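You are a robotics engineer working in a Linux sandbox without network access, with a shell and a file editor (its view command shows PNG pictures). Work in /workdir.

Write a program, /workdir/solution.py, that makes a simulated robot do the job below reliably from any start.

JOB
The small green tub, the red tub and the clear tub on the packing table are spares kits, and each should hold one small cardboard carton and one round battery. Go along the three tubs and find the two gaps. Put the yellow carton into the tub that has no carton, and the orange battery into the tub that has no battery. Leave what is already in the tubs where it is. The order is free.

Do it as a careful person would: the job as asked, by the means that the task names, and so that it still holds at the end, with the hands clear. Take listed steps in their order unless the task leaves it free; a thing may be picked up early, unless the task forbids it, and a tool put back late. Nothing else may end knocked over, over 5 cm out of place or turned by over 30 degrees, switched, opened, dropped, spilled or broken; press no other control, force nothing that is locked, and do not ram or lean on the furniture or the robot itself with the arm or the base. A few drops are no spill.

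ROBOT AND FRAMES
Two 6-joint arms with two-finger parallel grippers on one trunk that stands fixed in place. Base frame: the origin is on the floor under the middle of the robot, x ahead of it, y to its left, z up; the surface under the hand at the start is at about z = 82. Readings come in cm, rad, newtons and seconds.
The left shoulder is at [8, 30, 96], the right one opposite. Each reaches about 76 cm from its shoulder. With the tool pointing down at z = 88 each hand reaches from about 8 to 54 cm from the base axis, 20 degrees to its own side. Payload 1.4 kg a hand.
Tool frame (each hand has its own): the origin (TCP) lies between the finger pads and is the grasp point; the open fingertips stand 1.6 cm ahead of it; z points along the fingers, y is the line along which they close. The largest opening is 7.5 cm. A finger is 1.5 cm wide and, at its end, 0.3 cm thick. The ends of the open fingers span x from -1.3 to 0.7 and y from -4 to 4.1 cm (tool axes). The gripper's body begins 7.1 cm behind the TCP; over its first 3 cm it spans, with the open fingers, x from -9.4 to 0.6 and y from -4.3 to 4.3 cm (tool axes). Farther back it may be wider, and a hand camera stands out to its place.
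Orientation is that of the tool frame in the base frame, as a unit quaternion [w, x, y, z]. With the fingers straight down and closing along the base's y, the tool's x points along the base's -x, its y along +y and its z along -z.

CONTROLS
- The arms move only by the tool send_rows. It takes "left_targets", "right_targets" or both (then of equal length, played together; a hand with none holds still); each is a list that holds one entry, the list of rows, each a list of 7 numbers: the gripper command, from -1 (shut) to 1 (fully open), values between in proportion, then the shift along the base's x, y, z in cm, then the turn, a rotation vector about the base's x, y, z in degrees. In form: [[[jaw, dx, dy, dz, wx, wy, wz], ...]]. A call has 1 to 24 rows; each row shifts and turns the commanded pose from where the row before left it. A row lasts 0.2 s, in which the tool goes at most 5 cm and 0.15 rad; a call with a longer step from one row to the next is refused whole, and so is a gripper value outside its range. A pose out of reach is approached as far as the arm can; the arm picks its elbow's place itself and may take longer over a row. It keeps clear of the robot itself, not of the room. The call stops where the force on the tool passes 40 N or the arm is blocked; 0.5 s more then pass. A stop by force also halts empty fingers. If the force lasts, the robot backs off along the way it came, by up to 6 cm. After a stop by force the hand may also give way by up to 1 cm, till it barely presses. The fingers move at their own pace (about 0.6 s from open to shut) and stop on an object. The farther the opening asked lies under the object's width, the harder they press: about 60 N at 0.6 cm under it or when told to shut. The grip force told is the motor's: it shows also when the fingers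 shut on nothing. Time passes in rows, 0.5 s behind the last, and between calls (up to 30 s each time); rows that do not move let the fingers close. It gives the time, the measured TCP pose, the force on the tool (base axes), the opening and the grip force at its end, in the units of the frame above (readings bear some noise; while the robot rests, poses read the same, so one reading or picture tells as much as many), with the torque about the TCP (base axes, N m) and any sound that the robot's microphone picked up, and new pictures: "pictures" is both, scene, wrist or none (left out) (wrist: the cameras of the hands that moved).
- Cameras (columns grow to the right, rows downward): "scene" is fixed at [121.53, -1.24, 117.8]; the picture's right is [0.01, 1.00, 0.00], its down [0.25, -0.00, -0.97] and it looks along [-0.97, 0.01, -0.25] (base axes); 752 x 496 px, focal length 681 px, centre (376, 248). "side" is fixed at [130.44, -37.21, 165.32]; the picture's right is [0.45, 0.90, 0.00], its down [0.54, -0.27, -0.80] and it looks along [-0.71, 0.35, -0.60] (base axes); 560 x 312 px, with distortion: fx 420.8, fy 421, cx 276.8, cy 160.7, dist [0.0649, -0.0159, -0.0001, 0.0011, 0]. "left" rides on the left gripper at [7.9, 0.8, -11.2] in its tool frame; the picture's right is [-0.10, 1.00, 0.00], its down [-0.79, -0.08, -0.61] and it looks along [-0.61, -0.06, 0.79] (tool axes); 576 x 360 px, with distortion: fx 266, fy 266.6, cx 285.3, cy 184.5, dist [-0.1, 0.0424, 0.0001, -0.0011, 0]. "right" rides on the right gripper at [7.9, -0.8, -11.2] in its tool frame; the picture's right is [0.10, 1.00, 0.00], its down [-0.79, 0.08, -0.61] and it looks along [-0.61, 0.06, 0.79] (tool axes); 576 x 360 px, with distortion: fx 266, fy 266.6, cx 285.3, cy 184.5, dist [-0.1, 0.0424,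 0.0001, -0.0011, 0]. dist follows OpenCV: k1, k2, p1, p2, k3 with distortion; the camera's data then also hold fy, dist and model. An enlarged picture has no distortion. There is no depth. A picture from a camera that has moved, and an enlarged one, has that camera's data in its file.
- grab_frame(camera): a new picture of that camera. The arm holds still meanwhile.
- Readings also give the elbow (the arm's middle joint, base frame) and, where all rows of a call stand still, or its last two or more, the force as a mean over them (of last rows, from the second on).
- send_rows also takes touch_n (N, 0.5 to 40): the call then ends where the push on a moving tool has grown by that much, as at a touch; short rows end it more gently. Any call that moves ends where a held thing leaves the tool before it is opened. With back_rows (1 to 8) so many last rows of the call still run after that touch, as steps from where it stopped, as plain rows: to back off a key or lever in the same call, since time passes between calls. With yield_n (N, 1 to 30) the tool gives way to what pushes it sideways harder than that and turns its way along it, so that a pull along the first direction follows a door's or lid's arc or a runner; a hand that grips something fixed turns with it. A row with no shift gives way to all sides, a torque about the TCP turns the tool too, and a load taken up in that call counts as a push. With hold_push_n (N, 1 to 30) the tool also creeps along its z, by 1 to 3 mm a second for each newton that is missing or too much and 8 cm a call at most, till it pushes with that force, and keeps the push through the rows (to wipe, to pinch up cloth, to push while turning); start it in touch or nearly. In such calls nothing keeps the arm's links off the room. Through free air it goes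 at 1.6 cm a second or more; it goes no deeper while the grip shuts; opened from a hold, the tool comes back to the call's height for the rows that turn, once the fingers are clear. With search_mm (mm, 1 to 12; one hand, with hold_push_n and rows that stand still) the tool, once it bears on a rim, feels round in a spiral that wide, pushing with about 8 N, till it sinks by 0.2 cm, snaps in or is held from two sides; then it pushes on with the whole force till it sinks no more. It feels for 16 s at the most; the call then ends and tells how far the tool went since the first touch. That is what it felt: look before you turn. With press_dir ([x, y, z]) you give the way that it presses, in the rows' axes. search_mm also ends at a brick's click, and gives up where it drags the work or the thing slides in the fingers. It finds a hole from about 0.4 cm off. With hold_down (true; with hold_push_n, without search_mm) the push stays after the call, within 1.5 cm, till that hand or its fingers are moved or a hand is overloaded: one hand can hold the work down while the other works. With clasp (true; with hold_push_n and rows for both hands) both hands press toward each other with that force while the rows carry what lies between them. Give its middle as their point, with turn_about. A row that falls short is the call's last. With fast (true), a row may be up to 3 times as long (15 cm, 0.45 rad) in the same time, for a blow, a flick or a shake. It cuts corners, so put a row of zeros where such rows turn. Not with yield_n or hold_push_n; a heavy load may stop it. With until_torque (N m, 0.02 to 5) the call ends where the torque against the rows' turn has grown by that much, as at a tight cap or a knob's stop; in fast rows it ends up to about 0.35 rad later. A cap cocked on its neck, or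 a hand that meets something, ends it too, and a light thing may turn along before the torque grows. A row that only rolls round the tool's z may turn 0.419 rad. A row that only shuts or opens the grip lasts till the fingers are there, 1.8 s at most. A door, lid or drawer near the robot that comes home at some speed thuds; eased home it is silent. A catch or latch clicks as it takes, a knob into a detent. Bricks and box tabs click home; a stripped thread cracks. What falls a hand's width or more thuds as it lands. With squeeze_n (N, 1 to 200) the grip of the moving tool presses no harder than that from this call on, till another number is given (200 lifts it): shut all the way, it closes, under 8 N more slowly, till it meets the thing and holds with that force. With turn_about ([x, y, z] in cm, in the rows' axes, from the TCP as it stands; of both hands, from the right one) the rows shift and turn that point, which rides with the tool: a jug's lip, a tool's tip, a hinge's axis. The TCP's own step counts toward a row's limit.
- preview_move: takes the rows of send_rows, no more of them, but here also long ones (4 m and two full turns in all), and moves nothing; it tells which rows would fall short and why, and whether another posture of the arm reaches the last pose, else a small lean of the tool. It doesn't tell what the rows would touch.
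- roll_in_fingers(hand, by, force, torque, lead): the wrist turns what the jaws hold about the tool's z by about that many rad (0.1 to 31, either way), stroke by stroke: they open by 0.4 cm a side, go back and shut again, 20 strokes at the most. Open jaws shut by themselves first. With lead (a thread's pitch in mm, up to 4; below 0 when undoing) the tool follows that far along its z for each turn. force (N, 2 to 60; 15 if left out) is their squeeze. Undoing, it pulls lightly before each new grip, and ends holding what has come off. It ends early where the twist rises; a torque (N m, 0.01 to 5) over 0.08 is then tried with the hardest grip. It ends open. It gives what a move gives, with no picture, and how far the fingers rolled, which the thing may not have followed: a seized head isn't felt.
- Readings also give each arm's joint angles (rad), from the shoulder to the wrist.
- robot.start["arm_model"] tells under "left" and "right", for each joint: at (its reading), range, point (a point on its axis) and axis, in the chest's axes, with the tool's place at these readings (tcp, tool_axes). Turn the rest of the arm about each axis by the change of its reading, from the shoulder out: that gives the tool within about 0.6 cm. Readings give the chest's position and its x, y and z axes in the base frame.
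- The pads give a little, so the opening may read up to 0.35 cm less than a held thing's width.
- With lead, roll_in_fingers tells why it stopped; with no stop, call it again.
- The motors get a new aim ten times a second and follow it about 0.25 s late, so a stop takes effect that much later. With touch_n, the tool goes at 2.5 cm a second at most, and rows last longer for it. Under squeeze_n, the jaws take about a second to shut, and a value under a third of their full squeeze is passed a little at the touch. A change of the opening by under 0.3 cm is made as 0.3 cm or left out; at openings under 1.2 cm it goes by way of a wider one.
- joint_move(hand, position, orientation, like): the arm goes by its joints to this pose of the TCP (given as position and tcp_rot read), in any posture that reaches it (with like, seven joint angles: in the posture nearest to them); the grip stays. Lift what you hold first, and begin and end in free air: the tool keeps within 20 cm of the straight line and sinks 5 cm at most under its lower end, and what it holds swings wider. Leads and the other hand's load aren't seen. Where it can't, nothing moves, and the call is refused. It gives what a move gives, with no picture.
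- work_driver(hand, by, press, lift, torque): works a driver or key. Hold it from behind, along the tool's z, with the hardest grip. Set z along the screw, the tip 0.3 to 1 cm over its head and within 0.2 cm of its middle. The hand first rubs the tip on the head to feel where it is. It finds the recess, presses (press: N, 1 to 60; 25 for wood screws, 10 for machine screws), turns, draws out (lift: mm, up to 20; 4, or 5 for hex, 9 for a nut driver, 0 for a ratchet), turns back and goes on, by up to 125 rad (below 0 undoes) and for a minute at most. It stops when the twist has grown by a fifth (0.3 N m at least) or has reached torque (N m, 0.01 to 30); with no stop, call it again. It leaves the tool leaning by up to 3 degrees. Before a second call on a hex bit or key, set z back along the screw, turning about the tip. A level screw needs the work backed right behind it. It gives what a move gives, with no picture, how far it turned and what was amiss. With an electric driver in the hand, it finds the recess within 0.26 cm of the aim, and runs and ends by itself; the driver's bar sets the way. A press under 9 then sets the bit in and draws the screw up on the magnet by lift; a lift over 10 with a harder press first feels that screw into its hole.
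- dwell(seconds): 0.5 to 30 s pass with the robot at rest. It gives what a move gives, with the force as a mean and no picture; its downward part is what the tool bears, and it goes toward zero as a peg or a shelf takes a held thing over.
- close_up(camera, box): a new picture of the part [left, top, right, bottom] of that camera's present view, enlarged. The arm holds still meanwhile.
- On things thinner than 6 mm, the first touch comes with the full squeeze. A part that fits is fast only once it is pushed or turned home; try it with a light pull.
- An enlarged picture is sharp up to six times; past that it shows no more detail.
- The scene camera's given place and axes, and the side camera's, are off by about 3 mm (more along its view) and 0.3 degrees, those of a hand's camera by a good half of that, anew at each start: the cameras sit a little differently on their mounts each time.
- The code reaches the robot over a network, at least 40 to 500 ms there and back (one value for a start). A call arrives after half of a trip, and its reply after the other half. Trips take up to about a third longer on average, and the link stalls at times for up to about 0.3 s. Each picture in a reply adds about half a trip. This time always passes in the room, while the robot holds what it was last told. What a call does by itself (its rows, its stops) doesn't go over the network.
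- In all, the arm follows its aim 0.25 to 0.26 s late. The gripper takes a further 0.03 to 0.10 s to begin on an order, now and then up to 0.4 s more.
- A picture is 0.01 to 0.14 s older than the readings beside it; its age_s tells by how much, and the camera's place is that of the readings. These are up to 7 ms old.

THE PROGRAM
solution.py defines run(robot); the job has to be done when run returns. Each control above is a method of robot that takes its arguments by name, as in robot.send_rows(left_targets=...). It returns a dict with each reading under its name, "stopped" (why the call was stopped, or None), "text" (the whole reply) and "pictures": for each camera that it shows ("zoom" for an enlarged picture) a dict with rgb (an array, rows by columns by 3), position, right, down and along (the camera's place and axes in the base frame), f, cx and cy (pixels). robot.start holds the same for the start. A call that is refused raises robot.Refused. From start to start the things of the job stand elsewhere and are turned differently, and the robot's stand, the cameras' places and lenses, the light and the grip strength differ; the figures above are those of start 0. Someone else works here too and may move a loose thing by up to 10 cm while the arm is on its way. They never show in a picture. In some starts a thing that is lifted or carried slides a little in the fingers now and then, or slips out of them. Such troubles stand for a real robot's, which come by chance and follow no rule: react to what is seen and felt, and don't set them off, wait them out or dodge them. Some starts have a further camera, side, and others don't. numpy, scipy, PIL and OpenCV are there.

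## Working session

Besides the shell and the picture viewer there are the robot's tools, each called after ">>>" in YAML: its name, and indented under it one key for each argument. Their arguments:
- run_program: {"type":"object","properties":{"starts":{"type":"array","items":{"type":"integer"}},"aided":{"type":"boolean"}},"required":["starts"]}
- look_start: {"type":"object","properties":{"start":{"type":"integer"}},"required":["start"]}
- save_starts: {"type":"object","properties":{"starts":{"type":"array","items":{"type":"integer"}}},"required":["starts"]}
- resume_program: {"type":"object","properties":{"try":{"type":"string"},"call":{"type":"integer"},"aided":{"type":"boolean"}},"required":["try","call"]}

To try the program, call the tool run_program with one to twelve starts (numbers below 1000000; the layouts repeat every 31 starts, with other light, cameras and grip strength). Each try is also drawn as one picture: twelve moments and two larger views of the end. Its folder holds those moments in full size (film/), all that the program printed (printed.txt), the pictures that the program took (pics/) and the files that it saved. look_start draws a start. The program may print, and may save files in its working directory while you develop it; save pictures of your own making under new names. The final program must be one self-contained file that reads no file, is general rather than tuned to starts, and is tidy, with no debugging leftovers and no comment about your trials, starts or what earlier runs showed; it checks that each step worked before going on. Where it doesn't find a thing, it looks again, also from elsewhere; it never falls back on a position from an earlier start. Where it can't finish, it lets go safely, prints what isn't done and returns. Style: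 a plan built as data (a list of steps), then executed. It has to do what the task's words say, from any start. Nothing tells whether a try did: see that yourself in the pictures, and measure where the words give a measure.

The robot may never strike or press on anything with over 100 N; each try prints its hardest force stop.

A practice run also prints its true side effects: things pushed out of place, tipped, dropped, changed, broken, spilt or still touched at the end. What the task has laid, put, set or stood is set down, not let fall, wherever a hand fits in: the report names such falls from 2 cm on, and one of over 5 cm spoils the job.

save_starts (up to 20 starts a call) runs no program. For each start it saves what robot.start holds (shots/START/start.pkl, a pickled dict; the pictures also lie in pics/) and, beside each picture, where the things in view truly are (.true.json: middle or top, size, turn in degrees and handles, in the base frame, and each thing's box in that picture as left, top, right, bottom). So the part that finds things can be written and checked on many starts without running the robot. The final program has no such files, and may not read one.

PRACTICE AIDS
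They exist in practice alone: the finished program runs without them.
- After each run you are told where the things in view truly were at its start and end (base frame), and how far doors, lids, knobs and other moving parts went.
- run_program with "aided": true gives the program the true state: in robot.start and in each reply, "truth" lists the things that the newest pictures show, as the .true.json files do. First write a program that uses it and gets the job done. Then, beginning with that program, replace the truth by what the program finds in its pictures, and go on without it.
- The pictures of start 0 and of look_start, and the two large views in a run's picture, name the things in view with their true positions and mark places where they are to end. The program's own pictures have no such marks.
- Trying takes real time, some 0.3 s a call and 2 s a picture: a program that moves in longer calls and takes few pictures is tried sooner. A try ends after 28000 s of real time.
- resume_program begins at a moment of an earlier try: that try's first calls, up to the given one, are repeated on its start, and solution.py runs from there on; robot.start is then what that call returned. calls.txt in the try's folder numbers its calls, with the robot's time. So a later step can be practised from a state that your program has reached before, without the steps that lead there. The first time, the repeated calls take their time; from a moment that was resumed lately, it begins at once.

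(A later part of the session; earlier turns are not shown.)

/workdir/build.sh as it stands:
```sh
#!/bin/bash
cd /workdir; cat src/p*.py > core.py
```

```bash
cd /workdir; ./build.sh; cp core.py solution.py; wc -l solution.py; awk 'length>100' solution.py | wc -l; sed -n 1,420p solution.py
```

```text
1380 solution.py
112
"""Complete three spares kits: the yellow carton and the orange battery each go into the tub that lacks one.

All lengths are in cm, angles in rad, poses are 4 x 4 matrices in the base frame.
"""
import collections
import functools
import itertools
from collections.abc import Callable
from dataclasses import dataclass, replace

import cv2
import numpy as np
from scipy.linalg import block_diag
from scipy.optimize import least_squares
from scipy.spatial import ConvexHull
from scipy.spatial.transform import Rotation

TABLE = 82.0
TUB_FLOOR = 0.4
TUB_WALL = 0.35
FULL_OPENING = 7.5
TUBS = ("green tub", "red tub", "clear tub")
ITEMS = {"carton": "yellow", "battery": "orange"}
SIZES = {
    "carton": (7.5, 2.8, 2.8),
    "battery": (5.0, 1.4, 1.4),
    "green tub": (13.0, 10.0, 3.5),
    "red tub": (14.0, 11.0, 4.0),
    "clear tub": (16.2, 9.0, 6.1),
    "spot": (12.0, 12.0, 1.0),
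}
DOWN = np.diag([-1.0, 1.0, -1.0, 1.0])


class Trouble(Exception):
    """A step did not work; the message says what was seen or felt."""


class DeadEnd(Trouble):
    """Trouble that another try would not mend."""


# ---------------------------------------------------------------- poses

def turn(axis, angle):
    """Rotation(s) about axis 0, 1 or 2."""
    angle = np.asarray(angle, float)
    pose = np.broadcast_to(np.eye(4), angle.shape + (4, 4)).copy()
    i, j = (axis + 1) % 3, (axis + 2) % 3
    pose[..., i, i] = pose[..., j, j] = np.cos(angle)
    pose[..., j, i], pose[..., i, j] = np.sin(angle), -np.sin(angle)
    return pose


def shift(x, y, z):
    """Translation(s)."""
    offset = np.stack(np.broadcast_arrays(x, y, z), -1)
    pose = np.broadcast_to(np.eye(4), offset.shape[:-1] + (4, 4)).copy()
    pose[..., :3, 3] = offset
    return pose


def carry(pose, points):
    """Points given in the frame of the pose(s), seen from outside."""
    return points @ np.swapaxes(pose[..., :3, :3], -1, -2) + pose[..., None, :3, 3]


def nudge(pose, change):
    """Shift by change[:3] and turn about the pose's own origin by change[3:], both in base axes."""
    change = np.asarray(change, float)
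    moved = shift(*np.moveaxis(pose[..., :3, 3] + change[..., :3], -1, 0))
    moved[..., :3, :3] = Rotation.from_rotvec(change[..., 3:]).as_matrix() @ pose[..., :3, :3]
    return moved


def difference(goal, pose):
    """The change that nudges pose to goal."""
    rotation = Rotation.from_matrix(goal[:3, :3] @ pose[:3, :3].T)
    return np.r_[goal[:3, 3] - pose[:3, 3], rotation.as_rotvec()]


def heading(pose):
    return np.arctan2(pose[1, 0], pose[0, 0])


def norm(vectors):
    return np.linalg.norm(vectors, axis=-1)


def dot(a, b):
    return np.sum(a * b, -1)


def beyond(value):
    return np.maximum(value, 0.0)


def grid(*axes):
    return np.array(list(itertools.product(*axes)), float)


# ---------------------------------------------------------------- things and their shapes

@dataclass(eq=False)
class Thing:
    """A carton, a battery, a tub or a spot on the table. Its pose is at its middle, with x along its length."""
    kind: str
    colour: str
    pose: np.ndarray

    @property
    def size(self):
        return np.array(SIZES[self.kind])

    @property
    def is_tub(self):
        return self.kind in TUBS

    @property
    def place(self):
        return self.pose[:3, 3]

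    @property
    def state(self):
        return np.r_[self.place[:2], heading(self.pose)]

    @state.setter
    def state(self, values):
        self.pose = shift(*values[:2], self.place[2]) @ turn(2, values[2])

    @property
    def name(self):
        return f"{self.colour} {self.kind}" if self.kind in ITEMS else self.kind

    def skin(self, rings=2):
        """Points on its surface, in its own frame; with two rings, the corners of its convex hull."""
        length, width, height = self.size
        if self.kind == "battery":
            around = np.arange(12) * np.pi / 6
            section = np.c_[np.cos(around), np.sin(around)] * width / 2
        else:
            section = grid(np.linspace(-width / 2, width / 2, max(2, rings // 2)), [-height / 2, height / 2])
        return np.array([(x, *yz) for x in np.linspace(-length / 2, length / 2, rings) for yz in section])

    def outside(self, points):
        """Signed distance of points from its footprint."""
        flat = points[..., :2] - self.place[:2].astype(points.dtype)
        c, s = float(np.cos(heading(self.pose))), float(np.sin(heading(self.pose)))
        along = np.abs(flat[..., 0] * c + flat[..., 1] * s) - float(self.size[0]) / 2
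        across = np.abs(flat[..., 1] * c - flat[..., 0] * s) - float(self.size[1]) / 2
        return corner_distance(along, across)

    def distance(self, points, slim=True):
        """Signed distance of points from it, taken as solid below its top; slim points may enter a tub."""
        sideways = self.outside(points)
        if self.is_tub:
            sideways = np.where(slim, np.abs(sideways + TUB_WALL / 2) - TUB_WALL / 2, sideways)
        return corner_distance(sideways, points[..., 2] - float(carry(self.pose, self.skin())[:, 2].max()))

    def holds(self, item):
        return self.outside(item.place) < -0.3 and item.place[2] < TABLE + self.size[2] + 1.0


def corner_distance(a, b):
    return np.hypot(beyond(a), beyond(b)) + np.minimum(np.maximum(a, b), 0)


def lying(kind, x, y, yaw, floor=TABLE):
    """Pose of a thing that lies flat."""
    return shift(x, y, floor + SIZES[kind][2] / 2) @ turn(2, yaw)


# A finger is a wedge: at these depths along the tool's z it reaches back to this x and is this thick.
FINGER_Z, FINGER_BACK, FINGER_THICK = np.array([
    (-5.5, -9.4, 2.5), (-4.0, -6.2, 1.8), (-2.5, -4.3, 1.3), (0.0, -2.0, 0.65), (1.6, -0.9, 0.3)]).T
FINGER_FRONT = 0.45
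FINGERTIP = np.array([-0.25, 0.0, 1.6])


def finger_points(opening, depths, across):
    """Points on the edges of both fingers, in the tool frame: one array for each finger."""
    points = []
    for z in depths:
        back, thick = np.interp(z, FINGER_Z, FINGER_BACK), np.interp(z, FINGER_Z, FINGER_THICK)
        points += [(x, opening / 2 + y, z) for x in np.linspace(back, FINGER_FRONT, across) for y in (0, thick)]
    return np.array(points), np.array(points) * (1, -1, 1)


def hand_points(opening):
    """Points on the fingers, the gripper's body and the camera on its stalk, in the tool frame."""
    tips = finger_points(opening, (1.6, 1.0, 0.4, -0.2, -0.9), 2)
    roots = finger_points(opening, (-1.6, -2.4, -3.2, -4.2, -5.4), 3)
    edges = [grid(np.linspace(-9.5, 0.8, 9), (-4.4, 4.4), (-5.7, -8.0)),
             grid((-9.5, 0.8), np.linspace(-3.3, 3.3, 7), (-5.7,))]
    camera = [grid((8.8,), (-1.9, 0, 1.9), (-10.3,)), grid((10.4,), (-1.9, 0, 1.9), (-12.1,)),
              grid((2.5, 5.0, 7.0), (0,), (-11.4,))]
    return np.concatenate([*tips, *roots, *edges, *camera])


def clearance(points, things, margins=0.0, slim=True):
    """For each set of points, its least distance from any of the things, less each point's margin."""
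    points = points.astype(np.float32)
    least = np.full(points.shape[:-2], 5.0)
    low, high = points.reshape(-1, 3).min(0), points.reshape(-1, 3).max(0)
    for thing in things:
        if norm(beyond(np.maximum(low - thing.place, thing.place - high))) < norm(thing.size) / 2 + 4:
            least = np.minimum(least, (thing.distance(points, slim) - np.float32(margins)).min(-1))
    return least


# ---------------------------------------------------------------- arm geometry

class Chain:
    """Closed-form kinematics of one arm.

    A posture is: azimuth, elevations of upper arm, forearm and wrist link, wrist yaw, tool roll.
    """

    def __init__(self, model, chest):
        base, shoulder, _, elbow, wrist, yaw, roll = np.array(model["point"]) + chest
        axes = np.array(model["tool_axes"])
        hub = roll + dot(yaw - roll, axes[2]) * axes[2]
        self.root = np.r_[base[:2], shoulder[2]]
        self.offset = norm(shoulder - self.root)
        self.links = norm(np.array([elbow - shoulder, wrist - elbow, hub - wrist]))
        self.hub = axes @ (hub - model["tcp"] - chest)
        fore, link = np.diff([elbow, wrist, hub], axis=0)
        bend = np.arctan2(fore[2], fore[0]) - np.arctan2(link[2], link[0])
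        self.pitch_range = np.array(model["range"][4]) + bend - model["at"][4]
        self.roll_limit = model["range"][6][1]

    def posture(self, pose):
        """The posture(s) for tool pose(s), and by how many cm the arm falls short of full stretch."""
        upper, fore, link = self.links
        hub = carry(pose, self.hub[None])[..., 0, :] - self.root
        azimuth = np.arctan2(hub[..., 1], hub[..., 0])
        local = (turn(2, -azimuth) @ pose)[..., :3, :3]
        wrist = np.arctan2(local[..., 2, 2], local[..., 0, 2])
        yaw = np.arcsin(np.clip(local[..., 1, 2], -1, 1))
        unrolled = np.stack([np.sin(wrist), 0 * wrist, -np.cos(wrist)], -1)
        roll = np.arctan2(-dot(unrolled, local[..., 1]), dot(unrolled, local[..., 0]))
        out = norm(hub[..., :2]) - self.offset - link * np.cos(wrist)
        up = hub[..., 2] - link * np.sin(wrist)
        span, slope = np.hypot(out, up), np.arctan2(up, out)
        first = np.arccos(np.clip((span ** 2 + upper ** 2 - fore ** 2) / (2 * span * upper), -1, 1))
        second = np.arccos(np.clip((span ** 2 + fore ** 2 - upper ** 2) / (2 * span * fore), -1, 1))
        return np.stack([azimuth, slope + first, slope - second, wrist, yaw, roll], -1), upper + fore - span

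    def pose(self, posture):
        """The tool pose(s) of posture(s)."""
        azimuth, _, _, wrist, yaw, roll = np.moveaxis(posture, -1, 0)
        out, up = np.cos(posture[..., 1:4]) @ self.links, np.sin(posture[..., 1:4]) @ self.links
        return (shift(*self.root) @ turn(2, azimuth) @ shift(self.offset + out, 0, up)
                @ turn(1, -wrist - np.pi / 2) @ DOWN @ turn(0, -yaw) @ turn(2, roll) @ shift(*-self.hub))

    def slack(self, pose):
        """Room left to the nearest joint limit or to full stretch; 1 is a cm of stretch or 0.1 rad."""
        posture, stretch = self.posture(pose)
        pitch = posture[..., 2] - posture[..., 3]
        angles = [pitch - self.pitch_range[0], self.pitch_range[1] - pitch, 1.4 - np.abs(posture[..., 4]),
                  self.roll_limit - np.abs(posture[..., 5])]
        return np.minimum(stretch, 10 * np.min(angles, 0))


# ---------------------------------------------------------------- choosing a grasp and a place to set down

CLUTTER = TABLE + 6.0
HOVER = 4.5
RELEASE_GAP = 0.8
TIP_HEIGHT = {"carton": 0.65, "battery": 0.05}


def minimise(cost, low, high, first=None, count=400, rounds=7):
    """Cross-entropy search within bounds; `first` is a guess to stay near where it is good enough."""
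    random = np.random.default_rng(0)
    low, high = np.array(low, float), np.array(high, float)
    pool = random.uniform(low, high, (4 * count, len(low)))
    if first is not None:
        pool = first + (high - low) * random.normal(0, 0.04, (count, len(low)))
        pool[0] = first
    for _ in range(rounds):
        pool = np.clip(pool, low, high)
        costs = cost(pool)
        elite = pool[np.argsort(costs)[:count // 16]]
        parents, a, b = (elite[random.integers(len(elite), size=count)] for _ in range(3))
        jitter = (high - low) * random.normal(0, 0.01, parents.shape)
        pool = np.r_[elite, parents + random.uniform(0, 0.9, (count, 1)) * (a - b) + jitter]
    return elite[0], float(costs.min())


def headroom(points, things):
    """Height of points over what may stand unseen; between the robot and the tubs the table is open."""
    tubs = np.array([thing.place for thing in things if thing.is_tub])
    bearings, bearing = tubs[:, 1] / tubs[:, 0], points[..., 1] / np.maximum(points[..., 0], 1)
    open_table = (bearing > bearings.min()) & (bearing < bearings.max()) & (points[..., 0] < np.median(tubs[:, 0]))
    return points[..., 2] - CLUTTER + 2.5 * open_table


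def hand_cost(arm, tool, opening, things, wanted):
    """Penalty for tool poses near a joint limit, near the things, or low over ground that is not known."""
    slack = np.minimum(arm.slack(tool), arm.slack(shift(0, 0, HOVER) @ tool) + 0.3)
    cost = 3 * beyond(1.5 - slack) ** 2 + 60 * beyond(0.7 - slack)
    fit = slack > -1.0
    if fit.any():
        shape = hand_points(opening)
        points, slim = carry(tool[fit], shape), norm(shape) < 7.0
        room = clearance(points, things, 0.1 * beyond(norm(shape) - 5), slim)
        above = headroom(points[:, ~slim], things).min(-1)
        cost[fit] += (6 * beyond(wanted - room) ** 2 + 30 * beyond(0.25 - room)
                      + 0.5 * beyond(1.5 - above) ** 2 + 6 * beyond(-above))
    return cost + 100 * ~fit


@dataclass
class Grasp:
    """Ways to pinch an item across its width: offset along it, lean along it, lean across it, opening."""
    item: Thing
    flip: int

    @property
    def bounds(self):
        reach, width = self.item.size[0] / 2 - 1.2, self.item.size[1]
        return [-reach, -0.35, -0.4, width + 1.0], [reach, 0.75, 0.4, width + 2.2]

    def poses(self, values):
        """The tool at the pinch, and the item in the tool frame once the pads have aligned it."""
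        along, lean, side, _ = np.moveaxis(values, -1, 0)
        _, width, height = self.item.size
        corner = 0.7 * np.abs(np.sin(lean)) + (width / 2 + 0.3) * np.abs(np.sin(side))
        rise = (TIP_HEIGHT[self.item.kind] + corner - height / 2) / np.cos(side)
        pinch = shift(along + 0 * rise, 0, rise) @ turn(1, -lean) @ DOWN @ shift(*-FINGERTIP)
        flip = turn(2, np.pi * self.flip)
        return self.item.pose @ flip @ turn(0, side) @ pinch, np.linalg.inv(flip @ pinch)

    def cost(self, values, arm, things):
        along, lean, side, opening = values.T
        tool, _ = self.poses(values)
        wide = opening > np.mean(self.bounds, 0)[3]
        cost = np.zeros(len(values))
        for part, bound in zip((~wide, wide), self.bounds):
            if part.any():
                cost[part] = hand_cost(arm, tool[part], bound[3], things, 0.8)
        side_weight = 25 if self.item.kind == "battery" else 12
        return cost + 0.6 * ~wide + side_weight * side ** 2 + 1.0 * lean ** 2 + 0.35 * along ** 2


@dataclass
class Berth:
    """Ways to let an item go in a tub: x, y and yaw in the tub's frame, pitch, roll, gap to the floor."""
    item: Thing
    tub: Thing

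    @property
    def bounds(self):
        x, y = self.tub.size[:2] / 2 - self.item.size[1] / 2 - TUB_WALL
        roll = 0.8 if self.item.kind == "battery" else 0.55
        return [-x, -y, -4.2, -0.8, -roll, 0.1], [x, y, 4.2, 0.8, roll, 3.0]

    def poses(self, values):
        """The item as it is let go, and as it then comes to lie."""
        x, y, yaw, pitch, roll, gap = np.moveaxis(values, -1, 0)
        length, _, height = self.item.size
        tilt = turn(1, pitch) @ turn(0, roll)
        depth = -carry(tilt, self.item.skin())[..., 2].min(-1)
        frame = self.tub.pose @ shift(x, y, TUB_FLOOR - self.tub.size[2] / 2) @ turn(2, yaw)
        topple = -np.sign(pitch) * length / 2 * (1 - np.cos(pitch)) - height / 2 * np.sin(pitch)
        return frame @ shift(0, 0, depth + gap) @ tilt, frame @ shift(topple, 0, height / 2)

    def cost(self, values, held, arm, things):
        _, _, _, pitch, roll, gap = values.T
        release, rest = self.poses(values)
        skin = self.item.skin(6)
        room = np.minimum(clearance(carry(release, skin), things), clearance(carry(rest, skin), things))
        room = np.minimum(room, -self.tub.outside(carry(rest, skin)).max(-1) - TUB_WALL)
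        fall = release[:, 2, 3] - rest[:, 2, 3]
        tool = release @ np.linalg.inv(held)
        return (hand_cost(arm, tool, self.item.size[1] + RELEASE_GAP, things, 0.9)
                + 5 * beyond(1.2 - room) ** 2 + 30 * beyond(0.3 - room)
                + 0.8 * fall ** 2 + 8 * beyond(fall - 1.4) + 1.0 * gap + 0.5 * (pitch ** 2 + roll ** 2))


def best_of(problems):
    """Search each (cost, bounds, label) briefly, the most promising ones further; returns cost, values, label."""
    results = [(None, None, problem) for problem in problems]
    for keep, rounds in ((6, 6), (3, 12), (1, 20)):
        results = [(*minimise(problem[0], *problem[1], values, rounds=rounds), problem) for values, _, problem in results]
        results = sorted(results, key=lambda result: result[1])[:keep]
    values, cost, problem = results[0]
    return cost, values, problem[2]


def sectors(bounds, column):
    """The bounds, split into four overlapping ranges of the yaw in that column."""
    for yaw in np.pi / 2 * np.arange(-2, 2):
        part = np.array(bounds, float)
        part[:, column] = yaw - 1.0, yaw + 1.0
        yield part


def plan_transfer(arms, item, tub, things):
    """The grasp that leaves the most room both at the item and in the tub: cost, arm, grasp and its values."""
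    berth, problems = Berth(item, tub), []
    for arm, flip in itertools.product(arms, (0, 1)):
        def cost(values, arm=arm, grasp=Grasp(item, flip)):
            held = grasp.poses(values[:, :4])[1]
            return grasp.cost(values[:, :4], arm, things) + berth.cost(values[:, 4:], held, arm, things)

        problems += [(cost, part, (arm, flip)) for part in sectors(np.c_[Grasp(item, flip).bounds, berth.bounds], 6)]
    total, values, (arm, flip) = best_of(problems)
    return total, arm, Grasp(item, flip), values[:4]


def plan_withdrawal(tool, opening, things):
    """Two poses that take the open fingers clear: a little back or up, then straight up."""
    blend = np.linspace(0, 1, 6)[:, None]
    steps = 2.0 * ((1 - blend) * (0, 0, 1) - blend * tool[:3, 2])
    ways = shift(*np.moveaxis(np.linspace(0.3, 1, 4)[:, None, None] * steps, -1, 0)) @ tool
    room = clearance(carry(ways, hand_points(opening)), things)
    first = ways[-1, np.argmax(room.min(0) + room.mean(0))]
    return [first, shift(0, 0, HOVER + 1) @ first]
```

```bash
cd /workdir; sed -n 420,760p solution.py
```

```text
    return [first, shift(0, 0, HOVER + 1) @ first]


# ---------------------------------------------------------------- pictures

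BRUSH = np.ones((3, 3), np.uint8)
WOOD = np.array([0.33, -0.35])
WORK_AREA = grid(np.linspace(42, 70, 30), np.linspace(-20, 32, 50), (TABLE,))
# Range of hue in degrees and least saturation, both in the plane of log(red / green) and log(blue / green).
PAINTS = (("yellow", -100, -63, 0.75), ("yellow", -102, -72, 0.35), ("orange", -66, -33, 0.85),
          ("red", -27, 25, 0.65), ("green", -200, -105, 0.22), ("blue", 40, 158, 0.25))


def ramp(value, width):
    return np.clip(0.5 + value / width, 0, 1)


def sample(image, pixels):
    """The image's values at an array of (column, row) pairs with at least two leading axes."""
    flat = pixels.astype(np.float32).reshape(-1, pixels.shape[-2], 2)
    values = cv2.remap(image, flat, None, cv2.INTER_LINEAR)
    return values.reshape(pixels.shape[:-1] + image.shape[2:])


def fill_patches(values):
    """Fill the convex hull of each large patch, so that a label or a gleam counts as what it lies on."""
    mask = cv2.morphologyEx((values > 0.5).astype(np.uint8), cv2.MORPH_OPEN, BRUSH)
    filled = np.zeros_like(mask)
    for contour in cv2.findContours(mask, cv2.RETR_EXTERNAL, cv2.CHAIN_APPROX_SIMPLE)[0]:
        cv2.fillConvexPoly(filled, cv2.convexHull(contour), 1)
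    return np.maximum(values, cv2.erode(filled, BRUSH))


class View:
    """A hand camera's picture without distortion, and how much each pixel looks like each colour."""

    def __init__(self, picture, arm):
        self.lens = np.array([[picture["f"], 0, picture["cx"]],
                              [0, picture.get("fy", picture["f"]), picture["cy"]], [0, 0, 1]], float)
        rgb = np.ascontiguousarray(picture["rgb"][..., :3])
        if picture.get("dist") is not None:
            rgb = cv2.undistort(rgb, self.lens, np.array(picture["dist"], float))
        self.rgb = rgb.astype(np.float32)
        camera = np.eye(4)
        camera[:3] = np.transpose([picture[key] for key in ("right", "down", "along", "position")])
        self.arm, self.mount = arm, np.linalg.inv(arm.reading) @ camera
        self.open = np.zeros(rgb.shape[:2], np.float32)
        self.open[2:-2, 2:-2] = 1
        for part in (*finger_points(arm.opening, FINGER_Z, 2), grid((-9.5, 0.8), (-4.4, 4.4), (-5.5, -9.0))):
            self.open *= 1 - self.stencil(carry(arm.tool, part), 3)
        self.maps = self.classify()

    @property
    def camera(self):
        return self.arm.tool @ self.mount

    def project(self, points):
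        rays = carry(np.linalg.inv(self.camera), points) @ self.lens.T
        return rays[..., :2] / np.maximum(rays[..., 2:], 0.5)

    def cast(self, pixels, height):
        """Where the pixels' rays reach the height, or two metres off if they do not."""
        camera = self.camera
        rays = np.c_[pixels, np.ones(len(pixels))] @ np.linalg.inv(self.lens).T @ camera[:3, :3].T
        return camera[:3, 3] + rays * np.minimum((camera[2, 3] - height) / np.maximum(-rays[:, 2:], 1e-3), 200)

    def stencil(self, points, grow=0):
        """A mask of the convex hull of the points, widened by some pixels."""
        mask = np.zeros(self.open.shape, np.uint8)
        if carry(np.linalg.inv(self.camera), points)[:, 2].min() > 0.5:
            hull = cv2.convexHull(np.clip(self.project(points), -5000, 5000).round().astype(np.int32))
            cv2.fillConvexPoly(mask, hull, 1)
            cv2.polylines(mask, [hull], True, 1, max(1, 2 * grow))
        return mask

    def window(self, thing, others):
        """Where the thing could show: not behind the hand, nor behind a wall or carton that stands above it."""
        window, level = self.open.copy(), thing.place[2]
        for other in others:
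            if other.name != thing.name and other.kind not in ("clear tub", "battery"):
                corners = carry(other.pose, other.skin()).reshape(4, 2, 3)
                corners[..., 2] = np.maximum(corners[..., 2], level)
                parts = ([0, 1], [1, 3], [3, 2], [2, 0]) if other.is_tub else ([0, 1, 2, 3],)
                for part in parts * bool(corners[..., 2].max() > level + 1.6):
                    window *= 1 - self.stencil(corners[part].reshape(-1, 3), 2)
        return window

    def classify(self):
        logs = np.log(cv2.GaussianBlur(self.rgb, (0, 0), 0.7) + 6)
        chroma = logs[..., [0, 2]] - logs[..., 1:2]
        pixels = self.project(WORK_AREA)[None]
        seen = sample(chroma, pixels)[sample(self.open, pixels) > 0.9]
        wood = seen[norm(seen - WOOD) < 0.25]
        if len(wood) > 20:
            chroma += (WOOD - np.median(wood, 0)).astype(np.float32)
        saturation = np.hypot(chroma[..., 0], chroma[..., 1])
        hue = np.degrees(np.arctan2(chroma[..., 1], chroma[..., 0]))
        lit = ramp(self.rgb.max(-1) - 22, 12)
        maps = {"clear": ramp(chroma[..., 1] - chroma[..., 0] + WOOD[0] - WOOD[1] - 0.15, 0.25)
                * ramp(0.45 - saturation, 0.2)}
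        for colour, low, high, least in PAINTS:
            off = np.abs((hue - (low + high) / 2 + 180) % 360 - 180)
            painted = ramp((high - low) / 2 - off, 6) * ramp(saturation - least, 0.25) * lit
            maps[colour] = np.maximum(maps.get(colour, 0), painted)
        maps["red"] = cv2.morphologyEx(maps["red"], cv2.MORPH_OPEN, BRUSH, iterations=2)
        maps["green tub"] = fill_patches(maps["green"])
        maps["green"] = np.maximum(maps["green"], ramp(-chroma.sum(-1) - 0.15, 0.12) * ramp(0.45 - saturation, 0.1))
        return {colour: cv2.morphologyEx(values.astype(np.float32), cv2.MORPH_CLOSE, BRUSH)
                for colour, values in maps.items()}

    def patches(self, colour, height, window, areas):
        """Places at this height where a patch of the colour has an area within the range, and those areas."""
        mask = (self.maps[colour] * window > 0.5).astype(np.uint8)
        mask = cv2.morphologyEx(mask, cv2.MORPH_CLOSE, np.ones((5, 5), np.uint8))
        _, _, boxes, centres = cv2.connectedComponentsWithStats(mask)
        places, counts = self.cast(centres[1:], height), boxes[1:, cv2.CC_STAT_AREA]
        sizes = counts * (carry(np.linalg.inv(self.camera), places)[:, 2] / self.lens[0, 0]) ** 2
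        fit = ((sizes > areas[0]) & (sizes < areas[1]) & (counts > 20)
               & (np.abs(places[:, 0] - 58) < 28) & (np.abs(places[:, 1]) < 50))
        return sorted(zip(places[fit], sizes[fit]), key=lambda patch: -patch[1])[:5]


# ---------------------------------------------------------------- finding things by their outlines

CAP_LENGTH = 1.5
PINCH = np.array([-0.3, 0.0, 0.7])
PATCH_AREAS = {"carton": (7, 60), "battery": (0.9, 10), "green tub": (30, 300), "red tub": (30, 350)}
CORNERS = {"carton": (0.0, 0.0), "green tub": (0.35, 0.0), "red tub": (0.3, 0.0), "clear tub": (1.5, 1.5)}


class Outline:
    """Points along the edges of a convex solid of one colour; a face toward `covered` never shows."""

    def __init__(self, corners, colour, covered=(0, 0, 0)):
        self.colour, self.thickness = colour, np.ptp(corners, axis=0).min()
        hull, spacing = ConvexHull(corners), max(np.ptp(corners[:, 0]) / 12, 0.45)
        planes = np.where(hull.equations[:, :3] @ np.array(covered)[:, None] > 0.9, (0, 0, 0, -1), hull.equations)
        rows = []
        for face, side in itertools.product(range(len(planes)), range(3)):
            other = hull.neighbors[face, side]
            apex, a, b = corners[np.roll(hull.simplices[face], -side)]
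            if other > face and not np.allclose(planes[face], planes[other], atol=1e-3):
                if dot(np.cross(b - a, apex - a), hull.equations[face, :3]) < 0:
                    a, b = b, a
                count = max(1, round(norm(b - a) / spacing))
                rows += [(a + (b - a) * (i + 0.5) / count, (b - a) / count, planes[face], planes[other])
                         for i in range(count)]
        self.points, self.steps, self.left, self.right = (np.array(column, np.float32) for column in zip(*rows))

    def draw(self, view, poses):
        """For each pose and point: pixel, outward normal, pixels of outline that it stands for, pixels per cm."""
        relative = np.linalg.inv(view.camera) @ poses
        eye = np.linalg.inv(relative)[..., 3].astype(np.float32)
        facing = (eye @ self.left.T > 0).astype(np.float32) - (eye @ self.right.T > 0)
        relative[..., :3, :] = view.lens @ relative[..., :3, :]
        rays, ahead = (carry(relative.astype(np.float32), p) for p in (self.points, self.points + self.steps))
        depth = np.maximum(rays[..., 2:], 1.0)
        pixels = rays[..., :2] / depth
        tangent = ahead[..., :2] / np.maximum(ahead[..., 2:], 1.0) - pixels
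        length = np.hypot(tangent[..., 0], tangent[..., 1]) + 1e-6
        normals = np.stack([-tangent[..., 1], tangent[..., 0]], -1) * (facing / length)[..., None]
        return pixels, normals, np.abs(facing) * length, float(view.lens[0, 0]) / depth


@functools.cache
def outlines(kind, colour):
    """The coloured parts of a thing: a battery has a body and, at its +x end, a bare metal cap."""
    length, width, height = SIZES[kind]
    if kind == "battery":
        skin, seam = Thing(kind, colour, np.eye(4)).skin(), length / 2 - CAP_LENGTH
        return [Outline(np.minimum(skin, (seam, width, height)), colour, (1, 0, 0)),
                Outline(np.maximum(skin, (seam, -width, -height)), "clear", (-1, 0, 0))]
    cut, taper = CORNERS[kind]
    corners = [((length / 2 - inset - dx) * sx, (width / 2 - inset - dy) * sy, z)
               for z, inset in ((-height / 2, taper), (height / 2, 0))
               for dx, dy in ((cut, 0), (0, cut)) for sx, sy in grid((-1, 1), (-1, 1))]
    return [Outline(np.array(corners), kind if kind == "green tub" else colour)]


def likeness(view, thing, poses, window):
    """For each pose: how well the outline within the window has the colour inside and not outside; its share there."""
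    scores, shares = [], []
    for part in outlines(thing.kind, thing.colour):
        pixels, normals, length, scale = part.draw(view, poses)
        shown, agreed = sample(window, pixels) * length, 0
        for depth in (0.04, 0.15, 0.35):
            step = normals * (scale * float(depth * part.thickness) + 1.0)
            inside, outside = (sample(view.maps[part.colour], pixels + sign * step) for sign in (-1, 1))
            agreed += dot(shown, inside - outside) / 3
        scores.append(agreed / (0.9 * shown.sum(-1) + 0.1 * length.sum(-1) + 5))
        shares.append(shown.sum(-1) / (length.sum(-1) + 1e-6))
    return scores[0] + 0.3 * sum(scores[1:]), shares[0]


@dataclass
class Match:
    """A thing laid over a picture, how like the picture it is there, and the share of its outline in view."""
    thing: Thing
    score: float = 0.0
    share: float = 0.0


def best_match(view, thing, window, poses, spread, caution):
    """The best of poses(offsets) for offsets within `spread`; `caution` is the price of going all that way."""
    def cost(offsets):
        return (offsets / spread) ** 2 @ caution - likeness(view, thing, poses(offsets), window)[0]

    pose = poses(minimise(cost, -spread, spread, count=200, rounds=8)[0][None])
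    score, share = likeness(view, thing, pose, window)
    return Match(Thing(thing.kind, thing.colour, pose[0]), float(score[0]), float(share[0]))


def match(view, thing, window, centre, spread, caution=0.0):
    """The best match near an x, y and yaw; it may seem a little nearer or farther than the table lets it be."""
    eye = view.camera[:3, 3]

    def poses(offsets):
        x, y, yaw = (centre + offsets[:, :3]).T
        places = np.c_[x, y, 0 * x + thing.place[2]]
        return shift(*(eye + (places - eye) * (1 + offsets[:, 3:])).T) @ turn(2, yaw)

    return best_match(view, thing, window, poses, np.r_[spread, 0.1], np.r_[[caution] * 3, 0.04])


def search(view, thing, window, places, reach):
    """The best match in any direction near any of the places that has enough of the thing in view."""
    spread = np.array([reach, reach, 0.2 + np.pi / (1 if thing.kind == "battery" else 2)])
    found = [match(view, thing, window, np.r_[place[:2], 0], spread) for place in places]
    return max((one for one in found if one.share > 0.5), key=lambda one: one.score, default=Match(thing))


def discover(view, thing, window):
    """The best match on a patch that has the thing's colour and about its size."""
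    patches = view.patches(thing.colour, thing.place[2], window, PATCH_AREAS[thing.kind])
    return search(view, thing, window, [place for place, _ in patches], 0.3 * thing.size[0])


def on_table(view, thing, height):
    """Where a thing that seems to lie so would lie with its middle at the given height."""
    eye = view.camera[:3, 3]
    place = eye + (thing.place - eye) * (eye[2] - height) / max(eye[2] - thing.place[2], 1.0)
    return Thing(thing.kind, thing.colour, shift(*place[:2], height) @ turn(2, heading(thing.pose)))


def edge_targets(view, thing, window, leeway):
    """Points of the thing's outline, their normals, where the picture shows them, and how clearly."""
    found = []
    for part in outlines(thing.kind, thing.colour):
        pixels, normals, length, scale = (value[0] for value in part.draw(view, thing.pose[None]))
        reach = round(float(np.clip(leeway * np.median(scale) * min(part.thickness, 4), 3, 25)))
        offsets = np.arange(-reach - 3, reach + 3.1, 0.5)
        inner = offsets[6:-6]
        lines = pixels[:, None] + normals[:, None] * offsets[:, None]
        paint, rgb, shown = (sample(image, lines) for image in (view.maps[part.colour], view.rgb, window))
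        drop = (paint[:, :-12] + paint[:, 2:-10] - paint[:, 10:-2] - paint[:, 12:]) / 2
        drop *= np.minimum(shown[:, :-12], shown[:, 12:]) * (1 - 0.4 * (inner / reach) ** 2)
        contrast = rgb[:, :-12] - rgb[:, 12:]
        slope = beyond(dot(rgb[:, 5:-7] - rgb[:, 7:-5], contrast)) / (norm(contrast) + 5)
        near = np.exp(-((inner - inner[drop.argmax(1), None]) / 2.5) ** 2)
        share = (slope * near * beyond(drop)) ** 2 + 1e-9
        targets = pixels + normals * (share @ inner / share.sum(1))[:, None]
        trust = 0.3 if part.colour == "clear" else 0.5 if thing.kind == "battery" else 0.8
        weight = trust * np.sqrt(np.minimum(length / 12, 1)) * ramp(drop.max(1) - 0.45, 0.5)
        found.append([column[weight > 0.02] for column in (part.points, normals, targets, weight)])
    return [np.concatenate(column) for column in zip(*found)]


def refine(view, edges, windows, arrange, mean, covariance):
    """Fit outlines to edges under a Gaussian prior, finding the edges anew; `arrange` poses all by the values."""
    whiten, values = np.linalg.inv(np.linalg.cholesky(covariance)), mean
    for leeway, softness in ((None, 4.0), (0.12, 2.0), (0.05, 1.0)):
        if leeway:
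            edges = {thing: edge_targets(view, thing, window, leeway) for thing, window in windows.items()}

        def residuals(trial):
            arrange(trial)
            misses = [weight * np.arcsinh(dot(view.project(carry(thing.pose, points)) - targets, normals) / softness)
                      for thing, (points, normals, targets, weight) in edges.items()]
            return np.concatenate([softness * np.concatenate(misses), whiten @ (trial - mean)])

        result = least_squares(residuals, values, x_scale=np.sqrt(np.diag(covariance)), max_nfev=10)
        values = result.x
        arrange(values)
    return values, np.linalg.inv(result.jac.T @ result.jac)


def find_in_hand(view):
    """How the item lies in the fingers, where it may have slid and swung; as before if the picture does not tell."""
    arm, item = view.arm, view.arm.item
    mask = (view.maps[item.colour] * cv2.dilate(view.open, BRUSH, iterations=4) > 0.5).astype(np.uint8)
    mask = cv2.morphologyEx(mask, cv2.MORPH_OPEN, BRUSH)
    labels = cv2.connectedComponents(mask)[1]
    mask *= np.isin(labels, labels[view.stencil(carry(arm.tool @ arm.held, item.skin())) > 0])
    if np.sum(mask * view.open) < 60:
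        return arm.held
    cv2.fillConvexPoly(mask, cv2.convexHull(cv2.findNonZero(mask)), 1)
    view.maps[item.colour] = np.maximum(view.maps[item.colour], cv2.erode(mask, BRUSH))
    window = view.open
    if item.kind == "carton":
        # Its glossy top may mirror the room, so a lack of yellow tells nothing where that place is bright.
        top = view.stencil(carry(arm.tool @ arm.held, item.skin()[1::2]), 4)
        red = view.rgb[..., 0]
        top *= cv2.dilate(red, BRUSH, iterations=2) > 0.7 * np.median(red[mask > 0])
        window = window * (1 - top * (1 - cv2.erode(mask, BRUSH, iterations=3)))
    tally = np.cumsum((2.0 * mask - 1) * window, 1, np.float32) / np.sum(mask * view.open)
    tally -= tally[:, [mask.sum(0).argmax()]]
    spread = np.array([0.25 * item.size[0], 0.3, 0.25 * item.size[0], 1.1])

    def held(values):
        x, y, z, swing = np.moveaxis(values, -1, 0)
        return shift(x, y, z) @ shift(*PINCH) @ turn(1, swing) @ shift(*-PINCH) @ arm.held

    def cost(values):
        poses = arm.tool @ held(values)
        pixels, normals, length, _ = outlines(item.kind, item.colour)[0].draw(view, poses)
        covered = dot(sample(tally, pixels) * normals[..., 0], length)
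        # Most likely it has not swung at all, and it does not slide uphill.
        unlikely = ((values / spread) ** 2 @ (0.5, 0.1, 0.5, 0.15) + 0.4 * np.minimum(np.abs(values[:, 3]), 0.25)
                    + 0.45 * beyond(poses[:, 2, 3] - (arm.tool @ arm.held)[2, 3] - 0.25))
        return unlikely - covered - likeness(view, item, poses, window)[0]

    values, least = minimise(cost, -spread, spread, count=300, rounds=10)
    return held(values) if least < -1.0 else arm.held


# ---------------------------------------------------------------- what is known of the table

STOCK = (("carton", "blue"), ("battery", "blue"), ("battery", "green"))
ARM_DOUBT = np.array([0.45, 0.45, 0.65, 0.04, 0.04, 0.04])
NEW_DOUBT = np.array([5.0, 5.0, 1.0])
LANDING_DOUBT = np.array([1.0, 1.0, 0.3])
CREEP = np.array([0.15, 0.15, 0.02])


class Belief:
    """One Gaussian over the `state` of all its members."""

    def __init__(self):
        self.members, self.covariance = [], np.zeros((0, 0))

    def rows(self, members):
```

```bash
cd /workdir; sed -n 760,1080p solution.py
```

```text
    def rows(self, members):
        owners = [member for member in self.members for _ in member.state]
        return np.array([row for member in members for row, owner in enumerate(owners) if owner is member], int)

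    def block(self, members):
        return self.covariance[np.ix_(self.rows(members), self.rows(members))]

    def add(self, member, doubt):
        self.members.append(member)
        self.covariance = block_diag(self.covariance, np.diag(doubt ** 2))

    def drop(self, member):
        others = [other for other in self.members if other is not member]
        self.covariance, self.members = self.block(others), others

    def loosen(self, member, doubt, kept=1.0):
        """Keep only a part of what is known of the member, and add some doubt."""
        rows, scale = self.rows([member]), np.ones(len(self.covariance))
        scale[rows] = kept
        member.state = member.state * kept
        self.covariance *= np.outer(scale, scale)
        self.covariance[rows, rows] += doubt ** 2

    def update(self, members, change, covariance):
        """The members have moved by `change` and have this covariance now; the others follow."""
        before = self.block(members)
        gain = self.covariance[:, self.rows(members)] @ np.linalg.inv(before)
        for other in self.members:
            if other not in members:
                other.state = other.state + gain[self.rows([other])] @ change
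        self.covariance = self.covariance + gain @ (covariance - before) @ gain.T
        self.covariance = (self.covariance + self.covariance.T) / 2


class Scene(Belief):
    """The things on the table and the errors of both arms, kept up to date from pictures."""

    def __init__(self, arms):
        super().__init__()
        self.last_look = {arm: arm.reading for arm in arms}
        self.scores = collections.defaultdict(float)
        for arm in arms:
            self.add(arm, ARM_DOUBT)

    @property
    def things(self):
        return [member for member in self.members if isinstance(member, Thing)]

    def find(self, name):
        return next((thing for thing in self.things if thing.name == name), None)

    def lost(self, thing):
        return thing.kind != "spot" and thing not in self.things

    def contents(self, tub):
        return [thing for thing in self.things if not thing.is_tub and tub.holds(thing)]

    def absorb(self, view):
        """Take in a hand camera's picture; returns the things seen in it."""
        arm = view.arm
        change = difference(arm.reading, self.last_look[arm])
        kept = np.exp(-(1 + norm(change[:3]) + 15 * norm(change[3:])) / np.repeat([45, 250], 3))
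        self.loosen(arm, ARM_DOUBT * np.sqrt(1 - kept ** 2), kept)
        self.last_look[arm] = arm.reading
        for _ in range(3):
            expected, count = arm.state, len(self.members)
            arm.state = self.align(view)
            seen = self.fit(view, self.sight(view), expected)
            if len(self.members) <= count or norm(arm.state[3:] - expected[3:]) < 0.02:
                return seen
        return seen

    def align(self, view):
        """The arm's error that best lays the known things over the picture, all of them together."""
        arm, marks = view.arm, [thing for thing in self.things if (thing.kind, thing.colour) not in STOCK]
        marks = [thing for thing in marks if likeness(view, thing, thing.pose[None], view.open)[1] > 0.05]
        spread = np.linalg.cholesky(self.block([arm]) + np.diag(0.25 * ARM_DOUBT) ** 2)

        def cost(values):
            moved = arm.tool @ np.linalg.inv(nudge(arm.reading, arm.state + values @ spread.T))
            found = [likeness(view, thing, moved @ thing.pose, view.open) for thing in marks]
            return 0.012 * dot(values, values) - sum(score * np.sqrt(share) for score, share in found)

        return arm.state + spread @ minimise(cost, [-2.8] * 6, [2.8] * 6, count=250, rounds=9)[0] * bool(marks)

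    def sight(self, view):
        """Each thing that shows in the picture, with a copy of it that lies where it seems to."""
        seen = {}
        for kind, colour in [(tub, tub.split()[0]) for tub in TUBS[:2]] + list(ITEMS.items()):
            if not (view.arm.item and view.arm.item.kind == kind):
                self.follow(view, seen, Thing(kind, colour, lying(kind, 0, 0, 0)))
        for thing in self.things:
            if thing.colour == "clear" or (thing.kind, thing.colour) in STOCK:
                near = self.track(view, seen, thing)
                if near.score > 0.5 and near.share > 0.35:
                    seen[thing] = near.thing
        return seen

    def window(self, view, seen, thing):
        return view.window(thing, [seen.get(other, other) for other in self.things])

    def track(self, view, seen, thing):
        """The best match near where the thing is believed to be."""
        spread = np.sqrt(np.diag(self.block([thing]))) + (0.6, 0.6, 0.08)
        return match(view, thing, self.window(view, seen, thing), thing.state, np.minimum(spread, 2), 0.06)

    def follow(self, view, seen, model):
        """Find a thing that there is only one of: where it was, or else wherever it has been moved."""
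        known = self.find(model.name)
        near = self.track(view, seen, known) if known else Match(model)
        hidden = beyond(1 - near.share / (0.3 if model.is_tub else 0.7))
        # While its old place is hidden, only a match nearly as good as the best so far means that it has moved.
        rival = max(0.4, near.score, hidden * self.scores[known] - 0.25)
        battery = model.kind == "battery"
        best = discover(view, model, self.window(view, seen, model)) if battery or rival < 0.8 else near
        # Only its cap tells which way round a battery lies, so a smaller gain is enough to turn it round.
        turned = battery and near.score > 0.6 and dot(best.thing.pose[:3, 0], near.thing.pose[:3, 0]) < -0.9
        if best.score > rival + (0.07 if turned else 0.15):
            seen[self.enter(view, best, [known] if known else [])] = best.thing
        elif near.score > 0.45 and near.share > 0.2:
            seen[known] = near.thing
            self.scores[known] = max(self.scores[known], near.score)
        elif near.score < 0.25 and not hidden:
            self.drop(known)

    def enter(self, view, found, replaced):
        """Put what was found in the place of the replaced things; the first of them keeps its identity."""
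        thing = on_table(view, found.thing, TABLE + found.thing.size[2] / 2)
        for old in replaced:
            self.drop(old)
        if replaced and replaced[0].name == thing.name:
            replaced[0].pose, thing = thing.pose, replaced[0]
        self.add(thing, NEW_DOUBT)
        self.scores[thing] = found.score
        return thing

    def fit(self, view, seen, expected):
        """Refine the things seen and the arm's error together."""
        arm = view.arm
        for thing in self.things:
            self.loosen(thing, CREEP)
        sightings = {thing: edge_targets(view, copy, self.window(view, seen, thing), 0.2) for thing, copy in seen.items()}
        windows = {thing: self.window(view, seen, thing) for thing in seen}
        arm.state = expected
        if seen:
            members = [arm, *seen]
            mean = np.concatenate([member.state for member in members])

            def arrange(values):
                arm.state = values[:6].copy()
                for thing, state in zip(seen, values[6:].reshape(-1, 3)):
                    thing.state = state

            values, covariance = refine(view, sightings, windows, arrange, mean, self.block(members))
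            self.update(members, values - mean, covariance)
        for thing in self.things:
            if not thing.is_tub:
                inside = any(tub.holds(thing) for tub in self.things if tub.is_tub)
                thing.pose = lying(thing.kind, *thing.state, TABLE + TUB_FLOOR * inside)
        return list(seen)

    def seek_clear_tub(self, view):
        """The clear tub is a pale shape of its size round something blue or green; keep the likeliest one."""
        model = Thing("clear tub", "clear", lying("clear tub", 0, 0, 0))
        window, tubs = view.window(model, self.things), [tub for tub in map(self.find, TUBS[:2]) if tub]
        patches = [patch for colour in ("blue", "green") for patch in view.patches(colour, TABLE + 2, window, (1.5, 45))
                   if all(tub.outside(patch[0]) > 0 for tub in tubs)]
        for place, _ in patches:
            found, known = search(view, model, window, [place], 4.5), self.find("clear tub")
            lain = on_table(view, found.thing, model.place[2])
            enclosed = sum(area for other, area in patches if lain.outside(other) < -1.5)
            found.score += 0.4 * min(enclosed / 12, 1)
            if enclosed and found.score > (self.scores[known] + 0.05 if known else 0.7):
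                self.enter(view, found, [known, *self.contents(known)] if known else [])
        return self.absorb(view)

    def take_stock(self, view, tub):
        """Find the carton and the battery that a tub held before, each if it has one."""
        floor = carry(tub.pose, (tub.skin() - (0, 0, tub.size[2] / 2)) * (0.95, 0.95, 0.3) - (0, 0, tub.size[2] / 2 - 3))
        inside = view.stencil(floor)
        for kind, colour in STOCK:
            if colour != tub.colour:
                model = Thing(kind, colour, lying(kind, 0, 0, 0, TABLE + TUB_FLOOR))
                window = view.window(model, self.things) * inside
                for other in self.contents(tub):
                    if other.kind != kind:
                        window *= 1 - view.stencil(carry(other.pose, other.skin()), 3)
                found = discover(view, model, window)
                rivals = [thing for thing in self.contents(tub) if thing.kind == kind and thing.colour != ITEMS[kind]]
                if (tub.holds(on_table(view, found.thing, model.place[2]))
                        and found.score > max([0.35] + [self.scores[thing] for thing in rivals])):
                    self.enter(view, found, rivals)
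        self.absorb(view)


# ---------------------------------------------------------------- moving an arm

SQUEEZE = 20
PRESS = 1.3
SAG = 1.1
# Near full stretch the joints' friction reads as a large force, so quick moves keep this many cm short of it.
TRAVEL_SLACK = 1.2
# How far the command may lead the reading in free air, for the joints' friction and softness.
LEADS = np.array([(-0.6, -0.6, -1.1, -0.04, -0.04, -0.04), (0.6, 0.6, 1.8, 0.04, 0.04, 0.04)])


class Arm(Chain):
    """One arm. Goals are true poses; `state` is how the true tool lies off its reading, as last seen."""

    def __init__(self, robot, side):
        super().__init__(robot.start["arm_model"][side], np.array(robot.start["chest position"]))
        self.robot, self.side = robot, side
        self.state = np.zeros(6)
        self.note(robot.start)
        self.command, self.jaw = self.reading, FULL_OPENING
        self.item, self.held = None, None

    def note(self, reply):
        w, x, y, z = reply[f"{self.side}_tcp_rot"]
        self.reading = shift(*reply[f"{self.side}_position"])
        self.reading[:3, :3] = Rotation.from_quat([x, y, z, w]).as_matrix()
        self.opening = reply[f"{self.side}_opening"]

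    @property
    def tool(self):
        return nudge(self.reading, self.state)

    def grips(self, item):
        return -0.45 < self.opening - item.size[1] < 0.3

    def shape(self):
        """Points on the hand and on what it holds, in the tool frame."""
        if self.item:
            return np.r_[hand_points(self.item.size[1]), carry(self.held, self.item.skin(6))]
        return hand_points(self.jaw)

    def slack(self, pose):
        return super().slack(nudge(pose, -self.state))

    def within_reach(self, pose, margin=0.25):
        """The pose in motor terms, drawn toward the shoulder as far as it has to be to leave that much slack."""
        inward = (self.root - pose[:3, 3])[:2] / norm((self.root - pose[:3, 3])[:2])
        drawn = shift(*np.outer(inward, np.arange(0, 12, 0.1)), 0) @ pose
        slack = super().slack(drawn)
        return drawn[np.argmax(slack >= min(margin, slack.max()))]

    def viewpoint(self, target, roll, distance=18.0):
        """A tool pose from which the hand's camera sees the target ahead of the fingertips, as steeply as can be."""
        azimuth = np.arctan2(*(target - self.root)[1::-1])
        tilt = np.radians(np.arange(0, 50, 2.0))
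        poses = shift(*target) @ turn(2, azimuth) @ turn(1, -tilt) @ DOWN @ turn(2, roll) @ shift(1.0, 0, -distance)
        return poses[np.argmax(np.minimum(self.slack(poses), 1.5))]

    def send(self, poses, pace, **options):
        """Command the poses in turn, in rows of at most `pace` cm."""
        rows = []
        for pose in poses:
            change = difference(pose, self.command)
            swing = np.ptp(self.posture(np.array([pose, self.command]))[0][:, :3], axis=0).max()
            count = int(max(norm(change[:3]) / pace, norm(change[3:]) / 0.12, swing / 0.1)) + 1
            rows += [[2 * self.jaw / FULL_OPENING - 1, *change[:3] / count, *np.degrees(change[3:]) / count]] * count
            self.command = pose
        for first in range(0, len(rows), 24):
            try:
                reply = self.robot.send_rows(**{f"{self.side}_targets": [rows[first:first + 24]]}, **options)
            except self.robot.Refused as refusal:
                reply = {"stopped": f"refused: {refusal}"}
            else:
                self.note(reply)
            if reply["stopped"]:
                self.command = self.reading
                raise Trouble(reply["stopped"])

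    def rise(self, goals, pace):
        """Take up the joints' sag, then go straight from goal to goal."""
        poses = [self.reading] + [nudge(goal, -self.state) for goal in goals]
        self.send([self.within_reach(shift(0, 0, SAG) @ pose) for pose in poses], pace)

    def settle(self, goal, tolerance):
        """Go straight to the goal, adding the lead that the soft joints need; returns how far off it ends."""
        for _ in range(5):
            miss, before = difference(goal, self.tool), self.reading
            if norm(miss[:3] * (1, 1, 0.6)) < tolerance and norm(miss[3:]) < 0.02:
                break
            lead = difference(self.command, before)
            self.send([self.within_reach(nudge(before, np.clip(lead, *LEADS) + miss))], 0.8)
            if norm((lead - np.clip(lead, *LEADS))[:3]) > 0.2 and norm(difference(self.reading, before)[:3]) < 0.15:
                break
        return norm(difference(goal, self.tool)[:3])

    def touch_down(self, depth):
        """Sink by at most the depth, until the tool rests lightly on something."""
        bottom = self.reading[2, 3] - depth
        for _ in range(4):
            before = self.reading[2, 3]
            if before < bottom + 0.15:
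                break
            height = max(before - PRESS, bottom - 0.4)
            self.send([shift(0, 0, height - self.command[2, 3]) @ self.command], 0.5)
            if before - self.reading[2, 3] < 0.15:
                break

    def travel(self, goal, things):
        """Go to the goal by the joints, as low as the things and the unknown clutter allow."""
        goal = self.within_reach(nudge(goal, -self.state), TRAVEL_SLACK)
        ends = self.posture(np.array([self.command, goal]))[0]
        count = int(max(norm(difference(goal, self.command)[:3]) / 2.5, np.abs(ends[1] - ends[0]).max() / 0.12)) + 2
        level = self.pose(np.linspace(*ends, count))
        level[:, 2, 3] = np.linspace(self.command[2, 3], goal[2, 3], count)
        for height in np.arange(CLUTTER - 1, CLUTTER + 14):
            path = shift(0, 0, beyond(height - level[:, 2, 3])) @ level
            points = carry(nudge(path, self.state), self.shape())
            if points[..., 2].min() > CLUTTER + 0.5 and clearance(points, things, slim=False).min() > 3.0:
                break
        self.send([self.within_reach(pose, TRAVEL_SLACK) for pose in path] + [goal], 3.0)

    def set_jaw(self, opening, rows=3):
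        self.jaw = float(np.clip(opening, 0, FULL_OPENING))
        self.send([self.command] * rows, 1.0, squeeze_n=SQUEEZE)
```

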